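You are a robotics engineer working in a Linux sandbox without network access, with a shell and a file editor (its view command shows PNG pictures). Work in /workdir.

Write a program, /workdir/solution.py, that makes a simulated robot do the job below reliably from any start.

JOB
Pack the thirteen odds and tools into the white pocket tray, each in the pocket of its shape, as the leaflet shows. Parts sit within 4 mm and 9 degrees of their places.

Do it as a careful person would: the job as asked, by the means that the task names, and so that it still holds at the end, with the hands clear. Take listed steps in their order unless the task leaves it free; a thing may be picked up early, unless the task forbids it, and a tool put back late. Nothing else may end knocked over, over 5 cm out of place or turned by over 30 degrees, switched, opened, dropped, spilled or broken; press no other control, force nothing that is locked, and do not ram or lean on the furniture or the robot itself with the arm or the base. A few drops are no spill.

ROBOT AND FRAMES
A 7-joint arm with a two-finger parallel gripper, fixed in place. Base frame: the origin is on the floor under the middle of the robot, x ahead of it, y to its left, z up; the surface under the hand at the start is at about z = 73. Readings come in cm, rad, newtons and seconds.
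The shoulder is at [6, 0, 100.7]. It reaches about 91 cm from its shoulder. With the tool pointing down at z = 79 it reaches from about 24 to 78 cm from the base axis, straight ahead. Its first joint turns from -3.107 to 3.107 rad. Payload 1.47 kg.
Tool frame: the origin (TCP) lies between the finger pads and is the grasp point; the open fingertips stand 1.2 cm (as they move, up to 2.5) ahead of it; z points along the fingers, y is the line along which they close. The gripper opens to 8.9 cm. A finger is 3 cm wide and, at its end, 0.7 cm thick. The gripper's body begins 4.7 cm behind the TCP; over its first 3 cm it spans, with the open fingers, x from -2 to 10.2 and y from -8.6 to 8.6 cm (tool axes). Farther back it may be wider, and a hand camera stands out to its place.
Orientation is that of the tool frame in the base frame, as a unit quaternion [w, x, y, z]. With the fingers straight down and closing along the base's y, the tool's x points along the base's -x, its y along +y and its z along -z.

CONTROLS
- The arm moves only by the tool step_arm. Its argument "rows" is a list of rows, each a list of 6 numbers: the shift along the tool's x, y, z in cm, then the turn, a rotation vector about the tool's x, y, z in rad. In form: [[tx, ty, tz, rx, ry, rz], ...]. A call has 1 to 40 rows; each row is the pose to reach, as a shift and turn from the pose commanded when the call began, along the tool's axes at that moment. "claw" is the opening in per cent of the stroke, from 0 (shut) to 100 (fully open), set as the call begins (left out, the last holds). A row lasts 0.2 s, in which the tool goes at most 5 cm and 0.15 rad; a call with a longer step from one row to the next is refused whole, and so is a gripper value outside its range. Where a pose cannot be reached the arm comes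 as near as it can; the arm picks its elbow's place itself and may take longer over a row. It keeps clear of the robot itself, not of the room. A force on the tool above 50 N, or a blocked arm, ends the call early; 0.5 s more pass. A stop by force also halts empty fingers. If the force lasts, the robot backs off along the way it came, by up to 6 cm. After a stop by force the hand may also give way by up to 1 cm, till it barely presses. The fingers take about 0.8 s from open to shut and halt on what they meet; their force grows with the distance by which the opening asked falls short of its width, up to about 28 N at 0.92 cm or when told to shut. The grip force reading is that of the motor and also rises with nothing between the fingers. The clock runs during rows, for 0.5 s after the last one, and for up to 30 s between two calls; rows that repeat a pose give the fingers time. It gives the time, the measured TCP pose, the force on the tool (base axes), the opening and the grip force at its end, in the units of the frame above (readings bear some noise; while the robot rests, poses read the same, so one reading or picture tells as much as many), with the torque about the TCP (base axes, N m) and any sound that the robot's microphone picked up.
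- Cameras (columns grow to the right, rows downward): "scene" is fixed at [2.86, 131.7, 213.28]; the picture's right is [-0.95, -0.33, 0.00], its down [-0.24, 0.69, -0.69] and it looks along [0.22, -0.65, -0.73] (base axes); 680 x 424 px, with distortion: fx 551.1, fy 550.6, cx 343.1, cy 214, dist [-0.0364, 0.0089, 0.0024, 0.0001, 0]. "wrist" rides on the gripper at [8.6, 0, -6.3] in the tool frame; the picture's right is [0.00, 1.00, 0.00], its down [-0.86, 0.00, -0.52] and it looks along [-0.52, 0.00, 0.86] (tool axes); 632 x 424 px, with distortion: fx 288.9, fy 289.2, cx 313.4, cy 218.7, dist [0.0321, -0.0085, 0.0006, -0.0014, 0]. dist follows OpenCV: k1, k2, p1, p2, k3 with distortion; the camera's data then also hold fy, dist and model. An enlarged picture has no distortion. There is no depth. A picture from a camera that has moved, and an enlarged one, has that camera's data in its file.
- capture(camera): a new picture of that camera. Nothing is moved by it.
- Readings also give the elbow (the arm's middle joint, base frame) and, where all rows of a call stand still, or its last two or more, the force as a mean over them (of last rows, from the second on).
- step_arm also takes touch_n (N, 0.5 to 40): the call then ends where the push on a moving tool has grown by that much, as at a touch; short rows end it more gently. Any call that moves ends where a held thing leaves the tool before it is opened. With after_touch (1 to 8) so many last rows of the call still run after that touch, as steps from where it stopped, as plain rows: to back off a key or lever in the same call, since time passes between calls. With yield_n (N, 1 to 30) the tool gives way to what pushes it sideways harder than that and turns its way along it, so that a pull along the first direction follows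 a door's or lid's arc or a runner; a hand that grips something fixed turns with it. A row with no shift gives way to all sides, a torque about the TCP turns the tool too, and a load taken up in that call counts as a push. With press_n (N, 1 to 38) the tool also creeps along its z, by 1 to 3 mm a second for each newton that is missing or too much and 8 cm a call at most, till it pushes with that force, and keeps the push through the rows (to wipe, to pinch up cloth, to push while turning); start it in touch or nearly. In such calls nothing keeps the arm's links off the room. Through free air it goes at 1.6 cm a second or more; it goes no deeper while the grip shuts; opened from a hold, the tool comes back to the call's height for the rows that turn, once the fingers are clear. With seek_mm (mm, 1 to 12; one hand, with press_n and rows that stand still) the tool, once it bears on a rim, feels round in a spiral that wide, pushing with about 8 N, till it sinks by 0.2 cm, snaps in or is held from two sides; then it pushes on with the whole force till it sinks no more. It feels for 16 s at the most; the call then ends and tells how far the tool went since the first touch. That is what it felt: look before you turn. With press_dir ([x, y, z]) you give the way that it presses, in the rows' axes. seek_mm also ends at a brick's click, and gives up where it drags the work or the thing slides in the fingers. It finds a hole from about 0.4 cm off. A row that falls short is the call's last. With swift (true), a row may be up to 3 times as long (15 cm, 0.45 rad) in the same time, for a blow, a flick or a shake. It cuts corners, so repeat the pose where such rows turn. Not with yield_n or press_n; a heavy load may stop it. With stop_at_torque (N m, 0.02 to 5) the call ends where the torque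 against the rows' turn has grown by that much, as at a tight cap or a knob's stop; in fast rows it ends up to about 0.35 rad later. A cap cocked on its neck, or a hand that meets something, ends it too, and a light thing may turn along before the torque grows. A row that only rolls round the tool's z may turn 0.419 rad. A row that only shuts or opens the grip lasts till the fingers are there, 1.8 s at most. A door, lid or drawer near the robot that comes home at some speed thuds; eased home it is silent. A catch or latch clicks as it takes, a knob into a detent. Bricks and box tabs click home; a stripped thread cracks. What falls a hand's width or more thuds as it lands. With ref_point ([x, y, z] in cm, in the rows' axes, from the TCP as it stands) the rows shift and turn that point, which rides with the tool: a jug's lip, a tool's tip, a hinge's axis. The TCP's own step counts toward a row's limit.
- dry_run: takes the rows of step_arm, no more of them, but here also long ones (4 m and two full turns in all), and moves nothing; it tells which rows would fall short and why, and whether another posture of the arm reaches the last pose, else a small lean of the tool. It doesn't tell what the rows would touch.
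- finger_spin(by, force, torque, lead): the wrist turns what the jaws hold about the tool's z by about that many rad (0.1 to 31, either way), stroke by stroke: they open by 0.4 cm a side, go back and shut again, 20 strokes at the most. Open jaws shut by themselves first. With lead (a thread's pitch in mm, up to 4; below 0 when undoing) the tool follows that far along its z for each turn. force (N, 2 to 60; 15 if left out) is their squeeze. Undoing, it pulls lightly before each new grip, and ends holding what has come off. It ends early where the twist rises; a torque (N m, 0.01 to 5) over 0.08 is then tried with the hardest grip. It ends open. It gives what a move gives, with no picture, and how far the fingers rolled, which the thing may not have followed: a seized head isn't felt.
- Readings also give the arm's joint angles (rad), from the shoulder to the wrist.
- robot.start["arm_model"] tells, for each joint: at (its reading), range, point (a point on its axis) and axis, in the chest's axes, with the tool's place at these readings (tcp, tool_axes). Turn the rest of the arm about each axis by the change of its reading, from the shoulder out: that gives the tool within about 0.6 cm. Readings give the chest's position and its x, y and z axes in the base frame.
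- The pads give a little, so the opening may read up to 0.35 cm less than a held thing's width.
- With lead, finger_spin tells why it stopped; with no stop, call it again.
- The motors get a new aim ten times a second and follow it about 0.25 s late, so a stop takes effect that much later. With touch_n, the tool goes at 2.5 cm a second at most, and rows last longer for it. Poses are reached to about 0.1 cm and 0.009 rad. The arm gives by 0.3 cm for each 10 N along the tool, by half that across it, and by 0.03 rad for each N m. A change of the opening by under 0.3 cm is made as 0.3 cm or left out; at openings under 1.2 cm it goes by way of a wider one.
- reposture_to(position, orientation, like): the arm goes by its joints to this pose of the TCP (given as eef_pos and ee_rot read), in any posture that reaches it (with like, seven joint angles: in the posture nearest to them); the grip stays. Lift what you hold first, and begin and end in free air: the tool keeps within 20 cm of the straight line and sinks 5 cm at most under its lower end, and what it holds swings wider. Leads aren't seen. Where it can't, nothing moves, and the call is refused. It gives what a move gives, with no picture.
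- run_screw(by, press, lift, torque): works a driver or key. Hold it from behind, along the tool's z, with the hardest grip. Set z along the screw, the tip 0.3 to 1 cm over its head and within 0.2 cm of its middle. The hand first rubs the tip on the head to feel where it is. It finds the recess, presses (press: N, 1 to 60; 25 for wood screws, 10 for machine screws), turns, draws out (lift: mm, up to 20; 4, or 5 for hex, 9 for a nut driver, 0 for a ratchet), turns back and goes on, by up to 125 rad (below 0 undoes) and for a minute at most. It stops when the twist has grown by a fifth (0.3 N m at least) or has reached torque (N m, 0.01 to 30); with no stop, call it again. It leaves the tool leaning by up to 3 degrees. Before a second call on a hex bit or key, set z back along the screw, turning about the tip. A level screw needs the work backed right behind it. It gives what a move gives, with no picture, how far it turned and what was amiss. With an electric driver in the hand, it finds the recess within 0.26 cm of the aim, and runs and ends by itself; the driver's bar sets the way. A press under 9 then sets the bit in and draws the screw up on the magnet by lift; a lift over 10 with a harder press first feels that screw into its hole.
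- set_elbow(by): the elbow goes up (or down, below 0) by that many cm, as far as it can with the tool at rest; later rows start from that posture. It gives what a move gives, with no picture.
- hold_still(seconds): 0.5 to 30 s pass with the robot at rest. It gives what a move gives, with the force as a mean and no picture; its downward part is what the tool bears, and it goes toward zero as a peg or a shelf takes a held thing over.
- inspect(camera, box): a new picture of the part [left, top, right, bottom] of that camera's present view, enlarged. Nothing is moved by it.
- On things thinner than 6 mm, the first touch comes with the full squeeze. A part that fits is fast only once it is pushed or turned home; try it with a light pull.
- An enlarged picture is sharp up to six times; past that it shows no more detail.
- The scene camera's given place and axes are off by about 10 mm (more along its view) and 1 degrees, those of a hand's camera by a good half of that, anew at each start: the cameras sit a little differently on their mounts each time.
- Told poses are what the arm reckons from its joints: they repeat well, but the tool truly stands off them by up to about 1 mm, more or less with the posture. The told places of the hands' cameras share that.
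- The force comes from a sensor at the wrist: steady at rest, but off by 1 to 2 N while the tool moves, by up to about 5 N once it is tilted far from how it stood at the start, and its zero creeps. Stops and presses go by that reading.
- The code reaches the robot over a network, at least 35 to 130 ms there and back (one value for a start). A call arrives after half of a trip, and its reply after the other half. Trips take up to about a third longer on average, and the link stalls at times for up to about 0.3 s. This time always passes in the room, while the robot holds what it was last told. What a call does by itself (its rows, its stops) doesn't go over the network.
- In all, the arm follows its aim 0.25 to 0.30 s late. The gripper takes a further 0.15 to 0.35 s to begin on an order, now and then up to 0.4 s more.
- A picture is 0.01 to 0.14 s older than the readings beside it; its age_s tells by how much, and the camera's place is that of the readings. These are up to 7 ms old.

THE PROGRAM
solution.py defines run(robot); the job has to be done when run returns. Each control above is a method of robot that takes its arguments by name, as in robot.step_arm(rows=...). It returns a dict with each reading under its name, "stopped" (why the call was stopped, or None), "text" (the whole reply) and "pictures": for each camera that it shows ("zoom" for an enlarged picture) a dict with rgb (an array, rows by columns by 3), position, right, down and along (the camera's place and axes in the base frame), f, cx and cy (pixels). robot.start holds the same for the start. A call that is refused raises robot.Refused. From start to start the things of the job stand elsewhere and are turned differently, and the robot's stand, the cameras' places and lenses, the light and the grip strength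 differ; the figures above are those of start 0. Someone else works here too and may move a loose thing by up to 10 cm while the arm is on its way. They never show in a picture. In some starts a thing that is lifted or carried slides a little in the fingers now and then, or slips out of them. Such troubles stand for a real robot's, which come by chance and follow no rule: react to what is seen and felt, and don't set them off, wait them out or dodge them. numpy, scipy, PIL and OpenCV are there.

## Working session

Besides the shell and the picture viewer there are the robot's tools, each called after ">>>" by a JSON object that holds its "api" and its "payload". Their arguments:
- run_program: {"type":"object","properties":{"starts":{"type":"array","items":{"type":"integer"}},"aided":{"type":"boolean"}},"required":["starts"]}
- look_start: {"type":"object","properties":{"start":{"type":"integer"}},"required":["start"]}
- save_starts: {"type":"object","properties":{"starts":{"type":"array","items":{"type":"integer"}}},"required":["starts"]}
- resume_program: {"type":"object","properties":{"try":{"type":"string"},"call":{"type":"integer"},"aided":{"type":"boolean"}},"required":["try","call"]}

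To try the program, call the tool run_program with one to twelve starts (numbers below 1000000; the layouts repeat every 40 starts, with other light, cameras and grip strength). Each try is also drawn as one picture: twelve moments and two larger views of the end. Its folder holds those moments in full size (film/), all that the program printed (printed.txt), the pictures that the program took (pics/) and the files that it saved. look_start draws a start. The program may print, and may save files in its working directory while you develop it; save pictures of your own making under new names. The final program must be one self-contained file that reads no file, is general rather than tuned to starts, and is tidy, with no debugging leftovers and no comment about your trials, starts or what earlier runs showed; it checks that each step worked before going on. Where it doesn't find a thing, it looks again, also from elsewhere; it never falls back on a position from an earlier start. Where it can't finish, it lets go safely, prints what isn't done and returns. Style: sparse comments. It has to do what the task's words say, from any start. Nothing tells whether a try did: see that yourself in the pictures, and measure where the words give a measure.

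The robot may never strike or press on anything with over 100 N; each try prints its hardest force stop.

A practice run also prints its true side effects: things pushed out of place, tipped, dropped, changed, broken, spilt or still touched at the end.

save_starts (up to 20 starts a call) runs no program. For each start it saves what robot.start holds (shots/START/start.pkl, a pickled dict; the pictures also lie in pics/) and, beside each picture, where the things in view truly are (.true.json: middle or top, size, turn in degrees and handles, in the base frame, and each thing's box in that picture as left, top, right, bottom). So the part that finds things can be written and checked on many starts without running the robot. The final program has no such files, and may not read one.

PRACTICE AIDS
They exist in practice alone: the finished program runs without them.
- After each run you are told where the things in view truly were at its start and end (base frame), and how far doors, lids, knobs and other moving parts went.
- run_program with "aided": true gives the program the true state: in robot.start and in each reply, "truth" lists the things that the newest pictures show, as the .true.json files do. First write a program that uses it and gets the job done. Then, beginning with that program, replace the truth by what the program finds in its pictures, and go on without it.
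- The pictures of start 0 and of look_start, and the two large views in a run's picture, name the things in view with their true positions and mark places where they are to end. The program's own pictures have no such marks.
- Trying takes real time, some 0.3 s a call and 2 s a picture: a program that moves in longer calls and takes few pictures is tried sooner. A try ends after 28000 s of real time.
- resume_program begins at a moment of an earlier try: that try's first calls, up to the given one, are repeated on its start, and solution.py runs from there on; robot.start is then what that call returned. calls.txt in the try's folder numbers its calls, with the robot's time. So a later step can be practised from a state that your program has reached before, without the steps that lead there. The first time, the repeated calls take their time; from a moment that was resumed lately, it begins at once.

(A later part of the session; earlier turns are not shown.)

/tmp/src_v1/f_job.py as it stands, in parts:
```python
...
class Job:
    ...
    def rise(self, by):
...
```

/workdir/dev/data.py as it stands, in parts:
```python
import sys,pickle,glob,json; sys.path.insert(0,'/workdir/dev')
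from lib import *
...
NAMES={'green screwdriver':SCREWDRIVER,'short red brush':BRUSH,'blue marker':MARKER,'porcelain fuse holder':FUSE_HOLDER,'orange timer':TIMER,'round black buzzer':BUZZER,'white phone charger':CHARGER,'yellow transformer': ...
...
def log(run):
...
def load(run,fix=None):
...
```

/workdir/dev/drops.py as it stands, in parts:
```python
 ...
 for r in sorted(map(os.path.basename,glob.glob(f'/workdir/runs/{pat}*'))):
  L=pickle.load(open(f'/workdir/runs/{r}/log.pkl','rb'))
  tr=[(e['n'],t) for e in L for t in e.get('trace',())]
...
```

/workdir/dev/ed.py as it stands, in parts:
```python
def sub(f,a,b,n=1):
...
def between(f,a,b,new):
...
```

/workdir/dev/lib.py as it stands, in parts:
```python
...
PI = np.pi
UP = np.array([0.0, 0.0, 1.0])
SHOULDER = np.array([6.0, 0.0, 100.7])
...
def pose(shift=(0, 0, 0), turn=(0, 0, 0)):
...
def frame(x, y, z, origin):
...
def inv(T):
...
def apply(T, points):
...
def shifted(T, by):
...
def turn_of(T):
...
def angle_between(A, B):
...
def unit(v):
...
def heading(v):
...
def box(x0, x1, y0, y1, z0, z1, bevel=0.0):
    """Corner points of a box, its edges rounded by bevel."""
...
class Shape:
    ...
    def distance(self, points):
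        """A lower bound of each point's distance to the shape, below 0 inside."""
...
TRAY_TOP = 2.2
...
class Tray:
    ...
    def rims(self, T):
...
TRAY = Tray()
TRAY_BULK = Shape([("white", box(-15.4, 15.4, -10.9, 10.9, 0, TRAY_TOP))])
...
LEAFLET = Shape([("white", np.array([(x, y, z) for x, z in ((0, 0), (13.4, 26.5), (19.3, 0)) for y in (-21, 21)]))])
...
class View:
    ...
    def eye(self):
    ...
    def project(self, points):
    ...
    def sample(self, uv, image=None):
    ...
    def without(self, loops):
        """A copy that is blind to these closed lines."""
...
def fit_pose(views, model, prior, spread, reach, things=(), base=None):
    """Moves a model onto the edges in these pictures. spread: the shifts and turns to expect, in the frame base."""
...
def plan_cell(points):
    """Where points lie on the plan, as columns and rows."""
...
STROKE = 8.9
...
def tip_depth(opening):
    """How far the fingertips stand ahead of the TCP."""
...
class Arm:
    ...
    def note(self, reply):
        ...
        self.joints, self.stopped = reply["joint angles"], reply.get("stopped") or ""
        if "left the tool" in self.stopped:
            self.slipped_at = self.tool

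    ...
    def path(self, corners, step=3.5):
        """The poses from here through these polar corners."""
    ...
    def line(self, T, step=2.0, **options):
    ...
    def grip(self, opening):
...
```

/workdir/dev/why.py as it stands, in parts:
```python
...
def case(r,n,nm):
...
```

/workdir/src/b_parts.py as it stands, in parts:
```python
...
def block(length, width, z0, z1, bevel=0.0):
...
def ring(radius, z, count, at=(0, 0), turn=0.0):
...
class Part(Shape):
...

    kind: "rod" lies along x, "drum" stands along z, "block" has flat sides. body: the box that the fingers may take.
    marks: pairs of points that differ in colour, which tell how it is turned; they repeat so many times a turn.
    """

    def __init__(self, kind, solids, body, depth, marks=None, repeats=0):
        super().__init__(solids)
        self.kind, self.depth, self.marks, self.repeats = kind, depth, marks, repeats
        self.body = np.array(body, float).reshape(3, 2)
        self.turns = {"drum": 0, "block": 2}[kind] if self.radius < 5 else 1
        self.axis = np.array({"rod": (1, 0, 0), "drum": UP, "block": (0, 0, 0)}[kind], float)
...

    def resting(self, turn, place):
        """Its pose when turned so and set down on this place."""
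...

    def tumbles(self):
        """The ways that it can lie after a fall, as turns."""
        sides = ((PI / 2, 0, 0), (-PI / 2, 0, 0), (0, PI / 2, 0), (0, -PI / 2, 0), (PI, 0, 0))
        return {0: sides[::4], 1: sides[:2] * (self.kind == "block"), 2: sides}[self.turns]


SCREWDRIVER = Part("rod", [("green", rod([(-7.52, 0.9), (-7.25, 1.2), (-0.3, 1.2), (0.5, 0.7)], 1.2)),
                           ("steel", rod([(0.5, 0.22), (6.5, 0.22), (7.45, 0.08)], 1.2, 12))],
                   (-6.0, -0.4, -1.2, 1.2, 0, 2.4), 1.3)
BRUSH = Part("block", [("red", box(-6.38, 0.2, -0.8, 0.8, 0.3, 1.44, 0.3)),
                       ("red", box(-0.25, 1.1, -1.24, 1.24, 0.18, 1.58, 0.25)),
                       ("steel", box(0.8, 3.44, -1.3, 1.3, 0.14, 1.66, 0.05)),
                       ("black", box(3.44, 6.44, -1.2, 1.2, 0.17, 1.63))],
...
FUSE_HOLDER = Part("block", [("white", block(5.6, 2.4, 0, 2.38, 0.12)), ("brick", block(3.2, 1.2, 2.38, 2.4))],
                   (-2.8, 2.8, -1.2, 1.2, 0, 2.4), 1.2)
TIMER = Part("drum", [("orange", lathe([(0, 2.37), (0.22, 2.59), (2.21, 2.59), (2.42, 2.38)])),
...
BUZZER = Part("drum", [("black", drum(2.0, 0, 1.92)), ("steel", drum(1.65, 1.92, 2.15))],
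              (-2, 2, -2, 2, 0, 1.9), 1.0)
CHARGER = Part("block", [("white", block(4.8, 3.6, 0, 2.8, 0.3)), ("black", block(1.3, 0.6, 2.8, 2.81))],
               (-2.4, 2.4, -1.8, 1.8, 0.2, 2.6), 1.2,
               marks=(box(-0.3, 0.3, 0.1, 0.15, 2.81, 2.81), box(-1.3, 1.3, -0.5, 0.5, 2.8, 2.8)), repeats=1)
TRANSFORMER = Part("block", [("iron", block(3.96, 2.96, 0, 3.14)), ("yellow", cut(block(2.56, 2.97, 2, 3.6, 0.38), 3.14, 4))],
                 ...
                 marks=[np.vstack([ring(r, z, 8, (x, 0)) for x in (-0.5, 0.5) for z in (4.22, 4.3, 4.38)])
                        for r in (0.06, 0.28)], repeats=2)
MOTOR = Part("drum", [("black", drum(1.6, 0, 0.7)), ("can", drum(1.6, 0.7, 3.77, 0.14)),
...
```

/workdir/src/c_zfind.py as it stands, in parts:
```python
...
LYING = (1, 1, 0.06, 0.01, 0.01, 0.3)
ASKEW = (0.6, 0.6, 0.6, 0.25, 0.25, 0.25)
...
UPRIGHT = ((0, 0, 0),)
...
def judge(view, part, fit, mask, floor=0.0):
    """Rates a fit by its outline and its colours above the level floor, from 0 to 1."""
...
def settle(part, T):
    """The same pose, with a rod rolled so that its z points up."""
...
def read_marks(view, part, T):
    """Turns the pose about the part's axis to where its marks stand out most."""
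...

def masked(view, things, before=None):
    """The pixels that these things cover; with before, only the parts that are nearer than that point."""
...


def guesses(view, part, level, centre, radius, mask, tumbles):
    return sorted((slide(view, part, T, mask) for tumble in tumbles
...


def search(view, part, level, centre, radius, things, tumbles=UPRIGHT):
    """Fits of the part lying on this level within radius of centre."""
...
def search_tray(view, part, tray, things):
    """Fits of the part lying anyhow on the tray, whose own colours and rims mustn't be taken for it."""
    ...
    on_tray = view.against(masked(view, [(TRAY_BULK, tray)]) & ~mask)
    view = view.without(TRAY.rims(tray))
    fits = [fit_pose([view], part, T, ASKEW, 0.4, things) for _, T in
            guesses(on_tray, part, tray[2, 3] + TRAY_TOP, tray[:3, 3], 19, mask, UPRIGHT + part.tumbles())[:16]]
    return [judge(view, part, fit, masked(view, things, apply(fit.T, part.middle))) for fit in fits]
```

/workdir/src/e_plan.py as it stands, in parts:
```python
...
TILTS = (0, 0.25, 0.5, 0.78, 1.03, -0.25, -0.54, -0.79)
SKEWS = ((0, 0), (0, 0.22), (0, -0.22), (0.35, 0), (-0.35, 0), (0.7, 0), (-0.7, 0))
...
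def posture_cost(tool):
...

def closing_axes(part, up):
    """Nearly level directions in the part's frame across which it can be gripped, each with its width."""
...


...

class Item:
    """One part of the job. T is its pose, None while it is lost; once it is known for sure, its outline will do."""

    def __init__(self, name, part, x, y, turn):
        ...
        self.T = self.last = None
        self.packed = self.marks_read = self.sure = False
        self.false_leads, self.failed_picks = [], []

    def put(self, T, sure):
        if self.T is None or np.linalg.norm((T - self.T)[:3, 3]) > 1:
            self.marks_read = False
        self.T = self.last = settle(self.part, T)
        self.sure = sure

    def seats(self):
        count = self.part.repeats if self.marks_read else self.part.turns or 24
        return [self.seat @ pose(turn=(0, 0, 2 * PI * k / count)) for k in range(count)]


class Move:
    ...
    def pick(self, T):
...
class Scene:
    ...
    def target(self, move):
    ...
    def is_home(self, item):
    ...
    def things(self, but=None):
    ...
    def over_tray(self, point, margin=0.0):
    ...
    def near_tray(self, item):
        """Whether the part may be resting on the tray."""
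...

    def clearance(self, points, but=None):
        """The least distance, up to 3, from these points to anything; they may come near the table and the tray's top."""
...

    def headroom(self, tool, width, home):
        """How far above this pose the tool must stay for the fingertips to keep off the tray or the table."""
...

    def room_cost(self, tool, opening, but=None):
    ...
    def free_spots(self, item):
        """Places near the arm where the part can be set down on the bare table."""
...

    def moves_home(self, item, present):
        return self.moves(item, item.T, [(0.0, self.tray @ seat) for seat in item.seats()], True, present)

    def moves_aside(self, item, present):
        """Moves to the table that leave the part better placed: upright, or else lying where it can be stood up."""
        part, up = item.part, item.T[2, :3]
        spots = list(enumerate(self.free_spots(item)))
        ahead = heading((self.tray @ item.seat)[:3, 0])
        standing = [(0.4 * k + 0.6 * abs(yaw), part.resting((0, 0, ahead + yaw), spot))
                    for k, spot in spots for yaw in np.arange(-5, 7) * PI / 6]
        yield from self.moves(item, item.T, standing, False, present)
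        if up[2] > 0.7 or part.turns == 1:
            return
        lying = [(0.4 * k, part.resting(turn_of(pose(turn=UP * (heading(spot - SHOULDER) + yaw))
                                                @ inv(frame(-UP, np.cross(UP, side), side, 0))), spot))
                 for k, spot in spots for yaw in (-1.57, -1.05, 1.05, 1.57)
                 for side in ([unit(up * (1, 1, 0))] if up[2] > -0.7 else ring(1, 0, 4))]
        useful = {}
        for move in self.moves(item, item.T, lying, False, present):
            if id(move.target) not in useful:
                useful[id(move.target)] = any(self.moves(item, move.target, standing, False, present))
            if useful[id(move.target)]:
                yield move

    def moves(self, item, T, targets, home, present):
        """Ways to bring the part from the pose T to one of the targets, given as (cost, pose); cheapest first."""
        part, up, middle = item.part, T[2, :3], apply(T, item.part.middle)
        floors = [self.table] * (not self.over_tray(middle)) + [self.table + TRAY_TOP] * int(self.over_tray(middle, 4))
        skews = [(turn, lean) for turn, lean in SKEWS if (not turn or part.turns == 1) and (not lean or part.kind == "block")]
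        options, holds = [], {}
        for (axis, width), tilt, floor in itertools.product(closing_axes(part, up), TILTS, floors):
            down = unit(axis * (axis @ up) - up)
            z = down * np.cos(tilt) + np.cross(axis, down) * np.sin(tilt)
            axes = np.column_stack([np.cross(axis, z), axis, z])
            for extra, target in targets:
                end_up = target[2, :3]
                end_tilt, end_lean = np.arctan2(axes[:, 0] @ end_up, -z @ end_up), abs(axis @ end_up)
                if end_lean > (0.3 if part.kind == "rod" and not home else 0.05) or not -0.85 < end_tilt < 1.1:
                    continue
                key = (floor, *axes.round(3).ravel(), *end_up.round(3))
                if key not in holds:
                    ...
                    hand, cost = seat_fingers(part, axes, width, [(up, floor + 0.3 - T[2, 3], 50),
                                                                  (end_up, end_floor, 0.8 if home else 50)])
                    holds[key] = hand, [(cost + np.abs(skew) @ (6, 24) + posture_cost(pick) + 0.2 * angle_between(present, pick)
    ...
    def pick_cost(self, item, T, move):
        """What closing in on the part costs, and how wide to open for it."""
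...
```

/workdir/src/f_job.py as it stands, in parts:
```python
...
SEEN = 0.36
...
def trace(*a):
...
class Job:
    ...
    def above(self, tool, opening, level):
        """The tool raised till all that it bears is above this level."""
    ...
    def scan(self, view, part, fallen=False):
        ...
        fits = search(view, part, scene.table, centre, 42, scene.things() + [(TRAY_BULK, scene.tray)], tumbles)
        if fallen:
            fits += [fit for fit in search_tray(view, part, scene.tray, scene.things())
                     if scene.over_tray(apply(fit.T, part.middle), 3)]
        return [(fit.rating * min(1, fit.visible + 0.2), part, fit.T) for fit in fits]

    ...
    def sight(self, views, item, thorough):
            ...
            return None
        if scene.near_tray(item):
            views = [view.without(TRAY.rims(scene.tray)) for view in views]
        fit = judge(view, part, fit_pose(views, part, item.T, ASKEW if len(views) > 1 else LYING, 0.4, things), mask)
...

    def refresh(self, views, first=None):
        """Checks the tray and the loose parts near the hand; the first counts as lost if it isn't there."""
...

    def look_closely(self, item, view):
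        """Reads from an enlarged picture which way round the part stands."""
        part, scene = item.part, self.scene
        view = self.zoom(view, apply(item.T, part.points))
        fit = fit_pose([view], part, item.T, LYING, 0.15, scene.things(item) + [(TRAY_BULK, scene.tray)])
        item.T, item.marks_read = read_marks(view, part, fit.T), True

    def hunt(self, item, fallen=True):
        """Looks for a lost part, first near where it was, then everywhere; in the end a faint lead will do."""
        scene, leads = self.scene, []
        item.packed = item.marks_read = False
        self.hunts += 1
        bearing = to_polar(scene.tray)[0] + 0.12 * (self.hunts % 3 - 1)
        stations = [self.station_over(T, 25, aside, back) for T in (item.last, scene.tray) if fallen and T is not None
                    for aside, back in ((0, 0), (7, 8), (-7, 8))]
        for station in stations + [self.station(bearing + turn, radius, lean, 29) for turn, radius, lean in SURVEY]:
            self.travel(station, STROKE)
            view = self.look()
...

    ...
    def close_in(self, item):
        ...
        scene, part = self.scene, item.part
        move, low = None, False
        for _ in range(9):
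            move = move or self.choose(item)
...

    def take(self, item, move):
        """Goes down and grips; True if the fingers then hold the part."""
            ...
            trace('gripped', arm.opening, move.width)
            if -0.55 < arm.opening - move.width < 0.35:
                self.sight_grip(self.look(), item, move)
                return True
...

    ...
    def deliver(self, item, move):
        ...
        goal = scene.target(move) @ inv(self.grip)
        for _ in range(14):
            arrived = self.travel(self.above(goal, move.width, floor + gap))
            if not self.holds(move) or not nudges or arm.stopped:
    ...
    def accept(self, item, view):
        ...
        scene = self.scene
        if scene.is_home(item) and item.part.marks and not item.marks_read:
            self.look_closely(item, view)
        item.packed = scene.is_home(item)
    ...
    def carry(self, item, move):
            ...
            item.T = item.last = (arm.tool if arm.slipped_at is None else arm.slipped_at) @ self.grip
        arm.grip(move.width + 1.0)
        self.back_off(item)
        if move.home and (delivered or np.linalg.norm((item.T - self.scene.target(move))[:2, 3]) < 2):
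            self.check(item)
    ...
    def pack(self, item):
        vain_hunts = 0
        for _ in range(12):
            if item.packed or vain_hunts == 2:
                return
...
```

View /tmp/a.png

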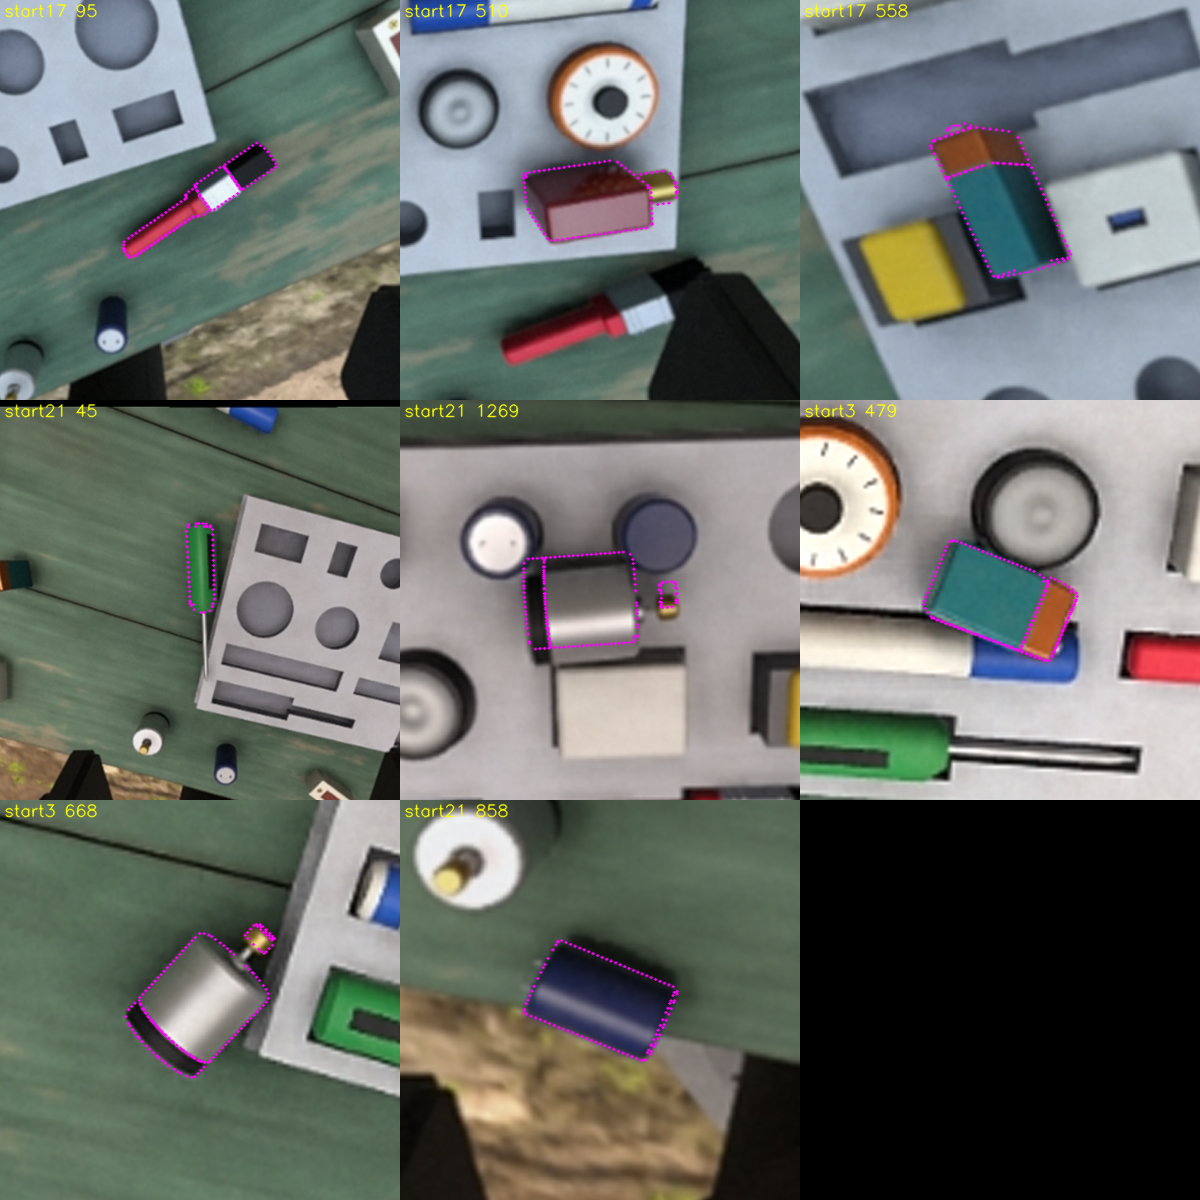

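```bash
cd /workdir; cat > /tmp/t8.py <<'E'
import sys,os; sys.path.insert(0,'/workdir/dev')
from data import *
for r in sorted(map(os.path.basename,glob.glob('/workdir/runs/01[013456]*'))):
    L=pickle.load(open(f'/workdir/runs/{r}/log.pkl','rb'))
    for i,e in enumerate(L):
        if 'left the tool' in (e['out'].get('stopped') or ''):
            p=[x for x in L[:i] if 'eef_pos' in x['out']][-1]
            d=np.subtract(e['out']['eef_pos'],p['out']['eef_pos'])
            print(r,e['n'],'rows',e['rows'],'dt %.1f'%(e['out']['clock']-p['out']['clock']),'dist %.1f dz %.1f'%(np.hypot(*d[:2]),d[2]),e['out']['stopped'][:70],e['out'].get('sound'))
E
python /tmp/t8.py; grep -v " gripped \| held \|repostured\| line up" runs/016_start21/trace.txt | awk '$1>=39 && $1<=95' | cut -c1-150 | head -24;  grep -v " gripped \| held \|repostured\| line up" runs/016_start17/trace.txt | awk '$1>=558 && $1<=600' | cut -c1-130 | head -14
```

```text
010_start0 150 rows 21 dt 2.6 dist 14.5 dz 5.9 stopped in row 10: the held thing left the tool; the commanded pose is None
011_start0 451 rows 18 dt 1.6 dist 2.5 dz 5.7 stopped in row 5: the held thing left the tool; the commanded pose is  None
011_start1 269 rows 14 dt 2.6 dist 5.6 dz 23.9 stopped in row 10: the held thing left the tool; the commanded pose is None
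011_start7 640 rows 25 dt 1.8 dist 3.1 dz 5.8 stopped in row 5: the held thing left the tool; the commanded pose is  None
011_start7 658 rows 26 dt 2.2 dist 4.3 dz 8.3 stopped in row 6: the held thing left the tool; the commanded pose is  None
014_start0 174 rows 23 dt 4.7 dist 39.0 dz 4.1 stopped in row 18: the held thing left the tool; the commanded pose is None
014_start23 215 rows 12 dt 3.1 dist 10.0 dz 4.2 stopped in row 10: the held thing left the tool; the commanded pose is None
014_start23 475 rows 28 dt 2.4 dist 0.7 dz 4.3 stopped in row 5: the held thing left the tool; the commanded pose is  None
014_start23 633 rows 22 dt 2.3 dist 3.6 dz 6.0 stopped in row 5: the held thing left the tool; the commanded pose is  None
014_start7 355 rows 22 dt 3.8 dist 19.8 dz 8.6 stopped in row 10: the held thing left the tool; the commanded pose is None
39 DROP screwdriver [28.8 45.7 78.6]
39 slipped screwdriver
45 found screwdriver 0.8 [27.5 49.4 75.2] [ 0.2 -0.   1. ]
46 move screwdriver False 8.3 (-0.35, 0) [ 1.17 57.19 76.83 -0.2   0.07 -0.34] [ 1.33 59.64 76.24  0.07 -0.28  1.11]
52 sight screwdriver (0.68, 0.75, 1.0, array([-0.02, -0.03, -0.4 ]))
55 sight screwdriver (0.47, 0.58, 1.0, array([-0.01, -0.03,  0.  ]))
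57 down True [ 0.02  0.02 -0.04]
58 short  [ 0.32 -0.1  -0.86] [-0.    0.01  0.  ]
59 short  [ 0.18 -0.08 -0.46] [0. 0. 0.]
60 short  [-0.49  0.16  1.32] [-0.   -0.01 -0.  ]
62 move screwdriver False 9.2 (-0.35, 0) [ 1.17 57.09 76.56 -0.2   0.08  2.78] [ 1.33 60.32 76.18  0.01 -0.25 -2.03]
68 sight screwdriver (0.26, 0.33, 1.0, array([-0.57,  0.39, -0.11]))
72 found screwdriver 0.73 [27.  50.1 75.5] [0. 0. 1.]
73 move screwdriver True 4.4 (0, 0) [ 1.16 57.37 77.49  0.   -0.   -0.31] [ 1.07 44.43 77.14  0.05 -0.01  1.35]
76 sight screwdriver (0.45, 0.56, 1.0, array([ 0.1 , -0.08, -0.01]))
78 sight screwdriver (0.41, 0.51, 1.0, array([0.15, 0.03, 0.02]))
80 down True [-0.03  0.02  0.06]
81 short  [ 0.11 -0.13 -0.43] [ 0.01  0.   -0.  ]
83 short  [-0.12  0.09  0.4 ] [-0.  0. -0.]
85 move screwdriver True 5.8 (0, 0) [ 1.15 57.43 77.49 -0.    0.   -0.29] [ 1.07 44.38 77.14  0.04 -0.01  1.35]
90 sight screwdriver (0.71, 0.83, 1.0, array([-1.21,  0.54, -1.35]))
90 no move screwdriver [26.  50.6 73. ] [-0. -0.  1.]
91 no move screwdriver [26.  50.6 73. ] [-0. -0.  1.]
92 no move screwdriver [26.  50.6 73. ] [-0. -0.  1.]
558 found battery 0.68 [46.5 33.1 76.1] [ 1.  0. -0.]
559 move battery False 4.8 (0, 0) [ 0.69 52.1  78.28  0.25  0.01  1.59] [ 1.01 51.67 76.58 -0.   -0.25 -0.  ]
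565 sight battery (0.63, 0.79, 0.97, array([ 0.11, -0.21,  0.57]))
568 sight battery (0.55, 0.69, 0.97, array([ 0.08, -0.01, -0.04]))
570 down True [-0.04 -0.01  0.01]
575 move battery False 4.6 (0, 0) [ 0.68 52.11 78.28  0.25  0.01 -1.54] [ 1.01 51.61 76.03 -0.12 -0.22  2.62]
581 sight battery (0.61, 0.75, 0.98, array([-0.21, -0.08,  0.01]))
584 sight battery (0.67, 0.81, 0.97, array([-0.07,  0.04,  0.  ]))
586 down True [-0.01 -0.07  0.01]
591 move battery False 2.5 (0, 0) [ 0.68 51.89 78.03 -0.    0.01 -1.53] [ 1.01 51.2  75.8  -0.   -0.    0.  ]
597 sight battery (0.68, 0.82, 0.99, array([-0.1 , -0.16, -0.  ]))
600 sight battery (0.68, 0.82, 0.97, array([-0.04, -0.02, -0.05]))
```

```bash
cd /workdir && F=" down True\| held \|repostured\| line up\|in hand\|lowered"; grep -v "$F" runs/016_start21/trace.txt | awk '$1>=357 && $1<=412' | cut -c1-90 | sed 's/array//'; echo; grep -v "$F\| gripped" runs/016_start21/trace.txt | awk '$1>=604 && $1<=840' | cut -c1-80| sed 's/array//; s/ capacitor//' ; grep "gripped" runs/016_start17/trace.txt | awk '$1>=558 && $1<=740' | tr '\n' ';'
```

```text
357 DROP charger [21.8 50.3 80.3]
357 slipped charger
363 found charger 0.7 [22.8 51.2 74.7] [ 0.  1. -0.]
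364 move charger False 5.7 (0, 0) [ 1.25 53.78 76.01  0.46 -0.19  1.19] [ 1.41 50.56 76.02
367 sight charger (0.8, 0.9, 1.0, ([ 0.08, -0.05,  0.04]))
367 sight screwdriver (0.13, 0.17, 0.65, ([-0.13,  0.01, -0.  ]))
368 move charger False 6.4 (0, 0) [ 1.26 54.   75.95 -0.72  0.3  -1.97] [ 1.42 50.64 75.92
371 sight charger (0.7, 0.82, 1.0, ([-0.1 ,  0.04, -0.05]))
371 sight screwdriver (0.55, 0.78, 0.68, ([ 1.57, -0.24, -0.05]))
374 gripped 4.81 4.8
386 move charger True 8.5 (0, 0) [ 1.36 50.77 75.72  1.03  0.05  1.62] [ 0.8  53.79 77.91 
389 sight charger (0.79, 0.89, 1.0, ([ 0.04,  0.05, -0.03]))
391 sight charger (0.71, 0.8, 1.0, ([-0.02,  0.  , -0.04]))
394 gripped 4.81 4.8
408 seated charger 0.51 [ 0.    0.01 -0.01]
411 move transformer True 2.5 (0, 0) [ 0.34 47.87 76.85 -0.01 -0.    0.01] [ 0.66 53.68 77

604 DROP first [50.1 44.1 79.2]
604 slipped first
610 found first 0.77 [53.  47.6 74.1] [ 0.  1. -0.]
611 move first True 6.9 (0, 0) [ 0.79 64.33 76.09  0.04 -0.78  0.05] [
614 sight first (0.63, 0.71, 1.0, ([ 0.05, -0.09, -0.01]))
616 sight first (0.64, 0.72, 1.0, ([-0.  , -0.02, -0.04]))
633 seated first 0.08 [ 0.01 -0.02  0.03]
637 found first 0.46 [44.6 45.1 76.9] [-0.1  0.2 -1. ]
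638 move first False 5.0 (0, 0) [ 0.84 59.76 78.28  1.    0.26  1.73] 
644 sight first (0.3, 0.44, 1.0, ([-0.09, -0.31, -0.56]))
687 found first 0.62 [44.3 45.1 77.2] [-0.2  0.  -1. ]
688 move first False 4.8 (0, 0) [ 0.86 57.46 78.32  0.14 -0.77  0.19] 
694 sight first (0.27, 0.31, 1.0, ([-0.11, -0.2 , -0.66]))
707 found first 0.55 [38.  42.8 78. ] [-0.2  0.1 -1. ]
708 move first False 5.0 (0, 0) [ 0.96 52.9  79.11 -0.98 -0.33 -1.18] 
714 sight first (0.09, 0.12, 1.0, ([-0.14,  0.04,  0.83]))
757 found first 0.72 [44.  45.2 77.1] [-0.  0. -1.]
758 move first False 5.5 (0, 0) [ 0.84 59.48 78.33  1.    0.23  1.76] 
764 sight first (0.79, 0.9, 1.0, ([ 0.18, -0.3 , -1.53]))
765 move first False 6.5 (0, 0) [ 0.86 57.26 78.34  0.14 -0.77  0.19] 
771 sight first (0.83, 0.94, 1.0, ([-0.07, -0.12, -0.08]))
774 sight first (0.84, 0.95, 1.0, ([-0.04, -0.02, -0.  ]))
789 move first False 6.3 (0, 0) [ 0.47 58.83 76.1  -0.78  0.01 -1.59] 
792 sight first (0.71, 0.89, 1.0, ([-0.26, -0.15, -0.05]))
794 sight first (0.66, 0.82, 1.0, ([ 0.  ,  0.01, -0.04]))
809 move first True 2.0 (0, 0) [ 1.36 51.67 78.19  0.    0.    1.06] [
812 sight first (0.93, 0.95, 1.0, ([ 0.07, -0.06, -1.01]))
812 sight screwdriver (0.21, 0.26, 0.67, ([ 0.21, -0.02,  0.  ]))
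814 move first True 1.9 (0, 0) [ 1.36 51.62 77.25 -0.   -0.    1.  ] [
816 sight first (0.93, 0.95, 1.0, ([-0.01, -0.01,  0.01]))
816 sight screwdriver (0.24, 0.31, 0.73, ([ 0.15, -0.07,  0.  ]))
818 sight first (0.9, 0.92, 1.0, ([ 0.01, -0.07, -0.04]))
818 sight screwdriver (0.14, 0.15, 0.66, ([-0.2 ,  0.06, -0.01]))
835 seated first 0.91 [-0.03  0.1   0.01]
837 move second True 2.1 (0, 0) [ 1.13 36.05 77.13 -0.02  0.   -0.08] 
840 sight second (0.9, 0.93, 1.0, ([-0.12,  0.4 ,  0.05]))
571 gripped 4.79 4.300000000000001;587 gripped 4.79 4.300000000000001;603 gripped 4.79 4.300000000000001;619 gripped 4.79 4.300000000000001;634 gripped 4.79 4.300000000000001;650 gripped 4.79 4.300000000000001;666 gripped 4.79 4.300000000000001;682 gripped 4.79 4.300000000000001;698 gripped 4.79 4.300000000000001;714 gripped 4.79 4.300000000000001;730 gripped 4.79 4.300000000000001;
```

```bash
cd /workdir; cat > /tmp/e4.py <<'E'
import sys; sys.path.insert(0,'/workdir/dev')
from ed import *
f='b_parts.py'
sub(f,'''    marks: pairs of points that differ in colour, which tell how it is turned; they repeat so many times a turn.
    """

    def __init__(self, kind, solids, body, depth, marks=None, repeats=0):
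        super().__init__(solids)
        self.kind, self.depth, self.marks, self.repeats = kind, depth, marks, repeats
''','''    marks: pairs of points that differ in colour, which tell how it is turned; they repeat so many times a turn.
    inlay: where both ends have the same shape, points on the top's inlay and points beside it.
    """

    def __init__(self, kind, solids, body, depth, marks=None, repeats=0, inlay=None):
        super().__init__(solids)
        self.kind, self.depth, self.marks, self.repeats, self.inlay = kind, depth, marks, repeats, inlay
''')
sub(f,'''                   (-2.8, 2.8, -1.2, 1.2, 0, 2.4), 1.2)''','''                   (-2.8, 2.8, -1.2, 1.2, 0, 2.4), 1.2, inlay=(block(2, 0.4, 2.4, 2.4), block(3, 1.8, 2.4, 2.4)))''')
sub(f,'''              (-2, 2, -2, 2, 0, 1.9), 1.0)''','''              (-2, 2, -2, 2, 0, 1.9), 1.0, inlay=(ring(1.0, 2.15, 12), ring(1.85, 1.92, 12)))''')
sub(f,'''box(-1.3, 1.3, -0.5, 0.5, 2.8, 2.8)), repeats=1)''','''box(-1.3, 1.3, -0.5, 0.5, 2.8, 2.8)), repeats=1,
               inlay=(block(0.6, 0.2, 2.8, 2.8), block(2.6, 1.6, 2.8, 2.8)))''')
sub(f,'''                        for r in (0.06, 0.28)], repeats=2)''','''                        for r in (0.06, 0.28)], repeats=2, inlay=(ring(0.6, 4.2, 12), ring(1.08, 4.18, 12)))''')
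sub(f,'''    def tumbles(self):
        """The ways that it can lie after a fall, as turns."""
        sides = ((PI / 2, 0, 0), (-PI / 2, 0, 0), (0, PI / 2, 0), (0, -PI / 2, 0), (PI, 0, 0))
        return {0: sides[::4], 1: sides[:2] * (self.kind == "block"), 2: sides}[self.turns]
''','''    def tumbles(self):
        """The ways that it can lie after a fall, as turns."""
        sides = ((PI / 2, 0, 0), (-PI / 2, 0, 0), (0, PI / 2, 0), (0, -PI / 2, 0), (PI, 0, 0))
        return {0: sides[::4], 1: sides[:2] * (self.kind == "block"), 2: sides}[self.turns]

    def leanings(self):
        """The ways that it can lean on something."""
        return tuple(tuple(np.divide(turn, 2)) for turn in self.tumbles() if turn[0] != PI)

    def flipped(self, T):
        return T @ pose(self.middle, (PI, 0, 0)) @ pose(-self.middle)
''')
f='c_zfind.py'
sub(f,'''19, mask, UPRIGHT + part.tumbles())[:16]]''','''19, mask, tumbles)[:24]]''')
sub(f,'''    view = view.without(TRAY.rims(tray))
''','''    view, tumbles = view.without(TRAY.rims(tray)), UPRIGHT + part.tumbles() + part.leanings()
''')
sub(f,'''def masked(view''','''def read_ends(view, part, T):
    """Tells the part's top from its underside by the inlay; None if neither faces the camera."""
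    facing = unit(view.eye - apply(T, part.middle)) @ T[:3, 2]
    if abs(facing) < 0.35:
        return None
    T = T if facing > 0 else part.flipped(T)
    inlay, beside = (np.median(view.sample(view.project(apply(T, points))[None])[0], axis=0) for points in part.inlay)
    trace('ends', round(facing, 2), round(np.linalg.norm(inlay - beside) / np.linalg.norm(inlay + beside + 20), 2))
    return T if np.linalg.norm(inlay - beside) > 0.13 * np.linalg.norm(inlay + beside + 20) else part.flipped(T)


def masked(view''')
sub(f,'''def guesses(view''','''def fit_in_depth(views, part, T, things):
    """The best fit to two views of a part that may lie anyhow, and nearer or farther than this pose."""
    T = fit_pose(views[:1], part, T, ASKEW, 0.4, things).T
    ray = unit(apply(T, part.middle) - views[0].eye)
    return max((fit_pose(views, part, shifted(T, by * ray), ASKEW, 0.4, things) for by in (0, -0.9, 0.9, 1.8)),
               key=lambda fit: fit.support)


def guesses(view''')

f='e_plan.py'
between(f,'def closing_axes(','class Item:','''def closing_axes(part, up, tight):
    """Nearly level directions in the part's frame across which it can be gripped, each with its width."""
    size = np.r_[(part.body[:, 1] - part.body[:, 0])[:2], part.high[2] - part.low[2]]
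    if part.kind == "block":
        axes = [(np.eye(3)[k], size[k]) for k in range(part.turns == 1, 3) if abs(up[k]) < 0.45]
    elif part.kind == "drum" and abs(up[2]) > 0.9:
        axes = [(axis, size[1]) for axis in ring(1, 0, 24)[:12:1 + tight]]
    else:
        side = unit(np.cross(part.axis, up))
        axes = [(apply(pose(turn=lean * part.axis), side), size[1]) for lean in (0, 0.22, -0.22)[:1 + 2 * part.turns]]
        axes += [(UP, size[2])] * bool(tight and abs(up[2]) < 0.45)
    return [(sign * axis, width) for axis, width in axes for sign in (1, -1)]


def seat_fingers(part, axes, width, floors, aside):
    """Where the fingers cover most of the part while their tips stay above both floors.

    axes: the tool's, in the part's frame. floors: up direction, least height, and the cost of going lower.
    aside: how far off the middle they have to be. Returns the tool's pose in the part's frame and what the hold costs.
    """
    middle, size = part.body.mean(1), part.body[:, 1] - part.body[:, 0]
    by_ends = abs(axes[2, 1]) > 0.7
    middle[2] = part.middle[2] if by_ends else middle[2]
    size = size * (np.abs(axes[:, 1]) < 0.5 if part.kind == "block" or by_ends else part.axis)
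    face = ((np.arange(60)[:, None] + 0.5) * (0.819173, 0.671044, 0.549700) % 1 - 0.5) * size @ axes[:, ::2]
    tips = np.dstack(np.meshgrid(aside or np.arange(-2, 2.1, 0.25), np.arange(-2.5, 2.5, 0.08))).reshape(-1, 2)
    cover = (np.clip((1.5 - np.abs(face[:, 0] - tips[:, :1])) / 0.3, 0, 1)
             * np.clip((tips[:, 1:] - face[:, 1]) / 0.4, 0, 1) * (tips[:, 1:] - face[:, 1] < 3.3))
    share = cover.mean(1)
    off_centre = np.linalg.norm(cover @ face, axis=1) / (cover.sum(1) + 1e-9)
    cost = np.where(share > 0.13, 1 - np.sqrt(share), np.inf) + 0.1 * off_centre + 0.03 * np.abs(tips[:, 0])
    places = middle + tips @ axes[:, ::2].T
    for up, least, price in floors:
        lowest = places @ up - 1.5 * abs(axes[:, 0] @ up) - (width / 2 + 0.7) * abs(axes[:, 1] @ up)
        cost += price * np.maximum(0, least - lowest)
    best = cost.argmin()
    return frame(*axes.T, places[best] - axes[:, 2] * tip_depth(width)), 4 * cost[best]


''')
sub(f,'''        self.packed = self.marks_read = self.sure = False
''','''        self.packed = self.marks_read = self.sure = False
        self.ends_read = True
''')
sub(f,'''            self.marks_read = False
        self.T = self.last = settle(self.part, T)
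        self.sure = sure
''','''            self.marks_read = False
        self.T = self.last = settle(self.part, T)
        self.sure = sure

    def doubt(self):
        """Forgets what only a close look can tell, as after a fall."""
        self.packed = self.marks_read = self.sure = False
        self.ends_read = self.part.inlay is None
''')
between(f,'    def clearance(self','    def headroom(','''    def clearance(self, points, but=None, table=True):
        """The least distance, up to 3, from these points to anything; they may come near the table and the tray's top."""
        local = apply(inv(self.tray), points)
        over, beside = local[:, 2] - TRAY_TOP, (np.abs(local[:, :2]) - TRAY_BULK.high[:2]).max(1)
        least = min(3.0, local[:, 2].min() + 0.8 if table else 3.0, np.maximum(beside, over + 0.8 * (over > 0.03)).min())
        for shape, T in self.things(but):
            local = apply(inv(T), points)
            local = local[((local > shape.low - 3) & (local < shape.high + 3)).all(1)]
            if len(local):
                least = min(least, shape.distance(local).min() - 0.5 * (shape is LEAFLET))
        return least

''')
between(f,'    def moves_home(self','            down = unit(axis','''    def moves_home(self, item, present):
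        seats = [(0.0, self.tray @ seat) for seat in item.seats() if item.T[2, 2] > 0.7]
        return self.moves(item, item.T, seats, True, present)

    def moves_aside(self, item, present):
        """Moves to the table that leave the part better placed: upright, or else a step nearer to that."""
        part, up = item.part, item.T[2, :3]
        spots = list(enumerate(self.free_spots(item)))
        ahead = heading((self.tray @ item.seat)[:3, 0])
        standing, headlong = ([(0.4 * k + 0.6 * abs(yaw), part.resting(turn_of(pose(turn=(0, 0, ahead + yaw)) @ T), spot))
                               for k, spot in spots for yaw in np.arange(-5, 7) * PI / 6]
                              for T in (np.eye(4), pose(turn=(PI, 0, 0))))
        sides = [unit(up * (1, 1, 0))] if part.kind == "drum" and abs(up[2]) < 0.9 else ring(1, 0, 4)
        lying = [(0.4 * k, part.resting(turn_of(pose(turn=UP * (heading(spot - SHOULDER) + yaw))
                                                @ inv(frame(-UP, np.cross(UP, side), side, 0))), spot))
                 for k, spot in spots for yaw in (-1.57, -1.05, 1.05, 1.57) for side in sides
                 if up[2] < 0.7 and part.turns != 1]
        useful = {}
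        for tight in (False, True):
            yield from self.moves(item, item.T, standing[::1 + 2 * tight], False, present, tight)
            for move in self.moves(item, item.T, lying, False, present, tight):
                if id(move.target) not in useful:
                    useful[id(move.target)] = any(self.moves(item, move.target, standing, False, present))
                if useful[id(move.target)]:
                    yield move
        if up[2] < -0.7:
            yield from self.moves(item, item.T, headlong[::3], False, present, True)

    def moves(self, item, T, targets, home, present, tight=False):
        """Ways to bring the part from the pose T to one of the targets, given as (cost, pose); cheapest first.

        tight: also by poorer holds, which keep the fingers off what is near the part.
        """
        part, up, middle = item.part, T[2, :3], apply(T, item.part.middle)
        floors = [self.table] * (not self.over_tray(middle)) + [self.table + TRAY_TOP] * int(self.over_tray(middle, 4))
        floors += [floors[-1] + 0.8, floors[-1] + 1.6] * tight
        skews = [(turn, lean) for turn, lean in SKEWS if (not turn or part.turns == 1) and (not lean or part.kind == "block")]
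        options, holds = [], {}
        for (axis, width), tilt, floor, aside in itertools.product(closing_axes(part, up, tight), TILTS, floors,
                                                                   (0, 0.9, -0.9, 1.8, -1.8)[:1 + 4 * tight]):
''')
sub(f,'key = (floor, *axes','key = (floor, aside, *axes')
sub(f,'''(end_up, end_floor, 0.8 if home else 50)])''','''(end_up, end_floor, 0.8 if home else 50)], aside)''')
open('src/'+f,'a').write('''
    def drags(self, item, present):
        """Ways to draw the part into the open, or over onto its face, by its top: the tool's pose and the stroke."""
        points = apply(item.T, item.part.surface[0])
        height = points[:, 2].max()
        top, sides = points[points[:, 2] > height - 0.3], points[points[:, 2] > points[:, 2].min() + 0.6]
        top = np.r_[top[np.linalg.norm(top - top.mean(0), axis=1).argmin(), :2], height + tip_depth(0)]
        options = []
        for way in ring(3.5, 0, 16):
            gain = sum(self.clearance(sides + share * way, item, False) for share in (0.3, 0.6, 1))
            gain += 2 * self.room[tuple(plan_cell(top + 2 * way)[::-1])] - abs(way @ item.T[:3, 0]) * (item.part.turns == 1)
            for turn, lead, tilt in itertools.product(np.arange(4) * PI / 2, (0, 0.15), (0, 0.4)):
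                outward = np.cross(unit((top - SHOULDER) * (1, 1, 0)), UP)
                tool = pose(top + lead * way, tilt * outward) @ pose(turn=(0, 0, heading(way) + turn)) @ pose(turn=(PI, 0, 0))
                cost = sum(posture_cost(T) + self.room_cost(T, 0, item) for T in (tool, shifted(tool, way)))
                if cost < np.inf:
                    options.append((cost - gain + abs(np.sin(turn)) + 8 * tilt + 0.2 * angle_between(present, tool), tool, way))
        return [option[1:] for option in sorted(options, key=lambda option: option[0])]
''')

f='f_job.py'
between(f,'        if scene.near_tray(item):\n            views = [view.without','    def refresh(','''        plain = [view.without(TRAY.rims(scene.tray)) for view in views] if scene.near_tray(item) else views
        fit = (fit_in_depth(plain, part, item.T, things) if len(views) > 1
               else fit_pose(plain, part, item.T, LYING, 0.4, things))
        fit.rating = max(judge(view, part, fit, mask).rating, 0.8 * fit.support * item.sure)
        if fit.rating > SEEN + 0.1:
            return fit
        fits = search(view, part, scene.table, item.T[:3, 3], 15, things, UPRIGHT + part.tumbles() * thorough)
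        if len(views) > 1:
            leads = sorted(search_tray(view, part, scene.tray, scene.things(item)), key=lambda lead: -lead.rating)
            fits += [judge(view, part, fit_in_depth(plain, part, lead.T, things), mask) for lead in leads[:2]]
        return max([fit] + fits, key=lambda fit: fit.rating)

''')
between(f,'    def look_closely(','    def hunt(','''    def look_closely(self, item, view):
        """Reads from an enlarged picture which way up and round the part is, if that is open. True if it did."""
        part, scene = item.part, self.scene
        facing = abs(unit(view.eye - apply(item.T, part.middle)) @ item.T[:3, 2])
        ends, marks = not item.ends_read and facing > 0.4, part.marks and not item.marks_read and item.T[2, 2] > 0.9
        if not (ends or marks):
            return False
        view = self.zoom(view, apply(item.T, part.points))
        T = fit_pose([view], part, item.T, LYING, 0.15, scene.things(item) + [(TRAY_BULK, scene.tray)]).T
        if ends:
            T, item.ends_read = read_ends(view, part, T), True
        if part.marks and T[2, 2] > 0.9:
            T, item.marks_read = read_marks(view, part, T), True
        item.T = item.last = T
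        return True

''')
sub('c_zfind.py','''by the inlay; None if neither faces the camera."""
    facing = unit(view.eye - apply(T, part.middle)) @ T[:3, 2]
    if abs(facing) < 0.35:
        return None
''','''by whether the end that faces the camera shows the inlay."""
    facing = unit(view.eye - apply(T, part.middle)) @ T[:3, 2]
''')
sub(f,'''        item.packed = item.marks_read = False
        self.hunts += 1''','''        if fallen:
            item.doubt()
        self.hunts += 1''')
between(f,'        move, low = None, False\n        for _ in range(9):','    def take(self','''        move, low, stuck = None, False, False
        for _ in range(10):
            move, planned = move or self.choose(item), item.T
            top = apply(planned, part.points)[:, 2].max()
            if move:
                level = top + 0.8 if low else max(top + 2, scene.table + 8.5)
                arrived = self.travel(self.above(move.pick(planned), move.opening, level), move.opening)
            elif stuck:
                return self.drag(item)
            else:
                arrived, low, stuck = self.travel(self.station_over(planned, 14), STROKE), False, True
            if not arrived:
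                move, low = None, False
                continue
            views = [self.look()]
            if not low and scene.near_tray(item):
                views = self.look_twice(views[0])
            if not self.refresh(views, item):
                move, low = None, False
            elif item.T is None or len(views) > 1 and self.accept(item, views[-1]):
                return None
            elif (self.look_closely(item, views[-1]) or move is None
                  or np.linalg.norm((item.T - planned)[:3, 3]) > 1 or angle_between(item.T, planned) > 0.15):
                move, low = None, False
            elif scene.pick_cost(item, item.T, move)[0] == np.inf:
                move, low = None, True
            elif low:
                return move
            else:
                low = True
        return None

    def drag(self, item):
        """Draws a part that can't be gripped a little way with the shut fingertips."""
        arm = self.arm
        for tool, way in self.scene.drags(item, arm.aim)[:6]:
            if self.travel(shifted(tool, 2 * UP), 0):
                trace('drag', item.name, way.round(1))
                arm.line(shifted(tool, -0.8 * UP), step=0.3, touch_n=3)
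                arm.line(shifted(arm.aim, way), step=0.4, press_n=4, press_dir=(-arm.aim[2, :3]).tolist())
                arm.rise(7)
                item.T = None
                return

''')
sub(f,'''            if -0.55 < arm.opening - move.width < 0.35:
''','''            least = min(move.width, np.ptp(item.part.body, axis=1) @ np.abs(move.hand[:3, 1]))
            if least - 0.55 < arm.opening < move.width + 0.4:
                move.width = min(move.width, arm.opening + 0.2)
''')
sub(f,'''        if scene.is_home(item) and item.part.marks and not item.marks_read:
            self.look_closely(item, view)''','''        if scene.is_home(item):
            self.look_closely(item, view)''')
sub(f,'''        arm.grip(move.width + 1.0)
        self.back_off(item)
''','''        if slipped or origin[2, 2] < 0.9:
            item.doubt()
        arm.grip(move.width + 1.0)
        self.back_off(item)
''')
sub(f,'for _ in range(12):\n            if item.packed or vain','for _ in range(14):\n            if item.packed or vain')
E
python /tmp/e4.py && ./build.sh && cat > dev/t_cases.py <<'E'
import sys,os,time; sys.path.insert(0,'/workdir/dev')
from why import *
for r,n,nm in (('016_start17',89,'brush'),('016_start17',501,'bottle'),('016_start17',537,'battery'),('016_start17',876,'motor'),('016_start21',39,'screwdriver'),('016_start21',1263,'motor'),('016_start3',473,'battery'),('016_start3',662,'motor'),('016_start21',852,'second capacitor')):
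    L=log(r);m=[e['n'] for e in L if e['n']>n and 'mount' in e][0]
    L,sc,it,w,j,e=case(r,m,nm);it.T=None;t0=time.time();ls=j.scan(w,it.part,True);j.assign(ls,[it],.2);t1=time.time()
    tr=[(t['centre'],t['tilt']) for t in e['out']['truth'] if NAMES.get(t['name']) is it.part]
    if it.T is None: print(r,nm,'not found',tr);continue
    print(r,nm,round(max(l[0] for l in ls),2),apply(it.T,it.part.middle).round(1),it.T[2,:3].round(2),tr[-1:],'%.1fs'%(t1-t0))
    mv=next(sc.moves_home(it,w.tool),None) or next(sc.moves_aside(it,w.tool),None)
    if mv: print('    move',mv.home,round(mv.cost,1),'w',mv.width,mv.hand[:3,3].round(1),'end up',mv.target[2,:3].round(1),'%.1fs'%(time.time()-t1))
    else: d=sc.drags(it,w.tool);print('    drags',len(d),d and d[0][1]@sc.tray[:3,:3],'%.1fs'%(time.time()-t1))
E
python dev/t_cases.py
```

```text
016_start17 brush 0.66 [45.9  8.1 74.4] [ 0. -1.  0.] [([45.9, 8.2, 74.3], 90)] 5.1s
    drags 225 [-1.824  2.987  0.   ] 0.4s
016_start17 bottle 0.62 [52.2 14.4 76.7] [-0.99 -0.11  0.08] [([52.4, 14.7, 77.3], 90)] 3.7s
    move False 9.3 w 6.8 [-1.1 -0.1  3.4] end up [-1.  0. -0.] 1.0s
016_start17 battery 0.48 [46.3 33.1 76.5] [ 0.99 -0.17 -0.  ] [([46.6, 32.9, 76.5], 90)] 4.0s
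    drags 216 [-0.882 -3.387  0.   ] 3.9s
016_start17 motor not found [([39.1, 32.5, 76.7], 55)]
016_start21 screwdriver 0.73 [27.3 49.4 74.1] [0. 0. 1.] [([27.4, 49.3, 74.9], 135)] 1.2s
    move False 26.4 w 2.4 [-3.6 -0.5  3.5] end up [0. 0. 1.] 1.0s
016_start21 motor 0.57 [45.2 41.2 76.2] [-0.    1.    0.03] [([44.9, 40.9, 76.8], 90)] 1.5s
    drags 193 [2.627 2.313 0.   ] 2.0s
016_start3 battery 0.57 [39.  28.5 76.1] [-0.16  0.98 -0.05] [([38.9, 28.7, 76.5], 90)] 3.4s
    drags 234 [ 2.622 -2.318  0.   ] 3.2s
016_start3 motor 0.68 [25.3 33.5 74.5] [0. 1. 0.] [([25.2, 33.5, 74.6], 90)] 1.7s
    move False 9.2 w 3.2 [0.  2.  0.5] end up [0. 1. 0.] 2.1s
016_start21 second capacitor 0.7 [15.2 33.4 74.2] [ 0.  1. -0.] [([44.0, 45.1, 75.7], 0)] 1.0s
    move False 9.7 w 2.5 [0.  1.7 3.3] end up [-0.  0.  1.] 0.2s
```

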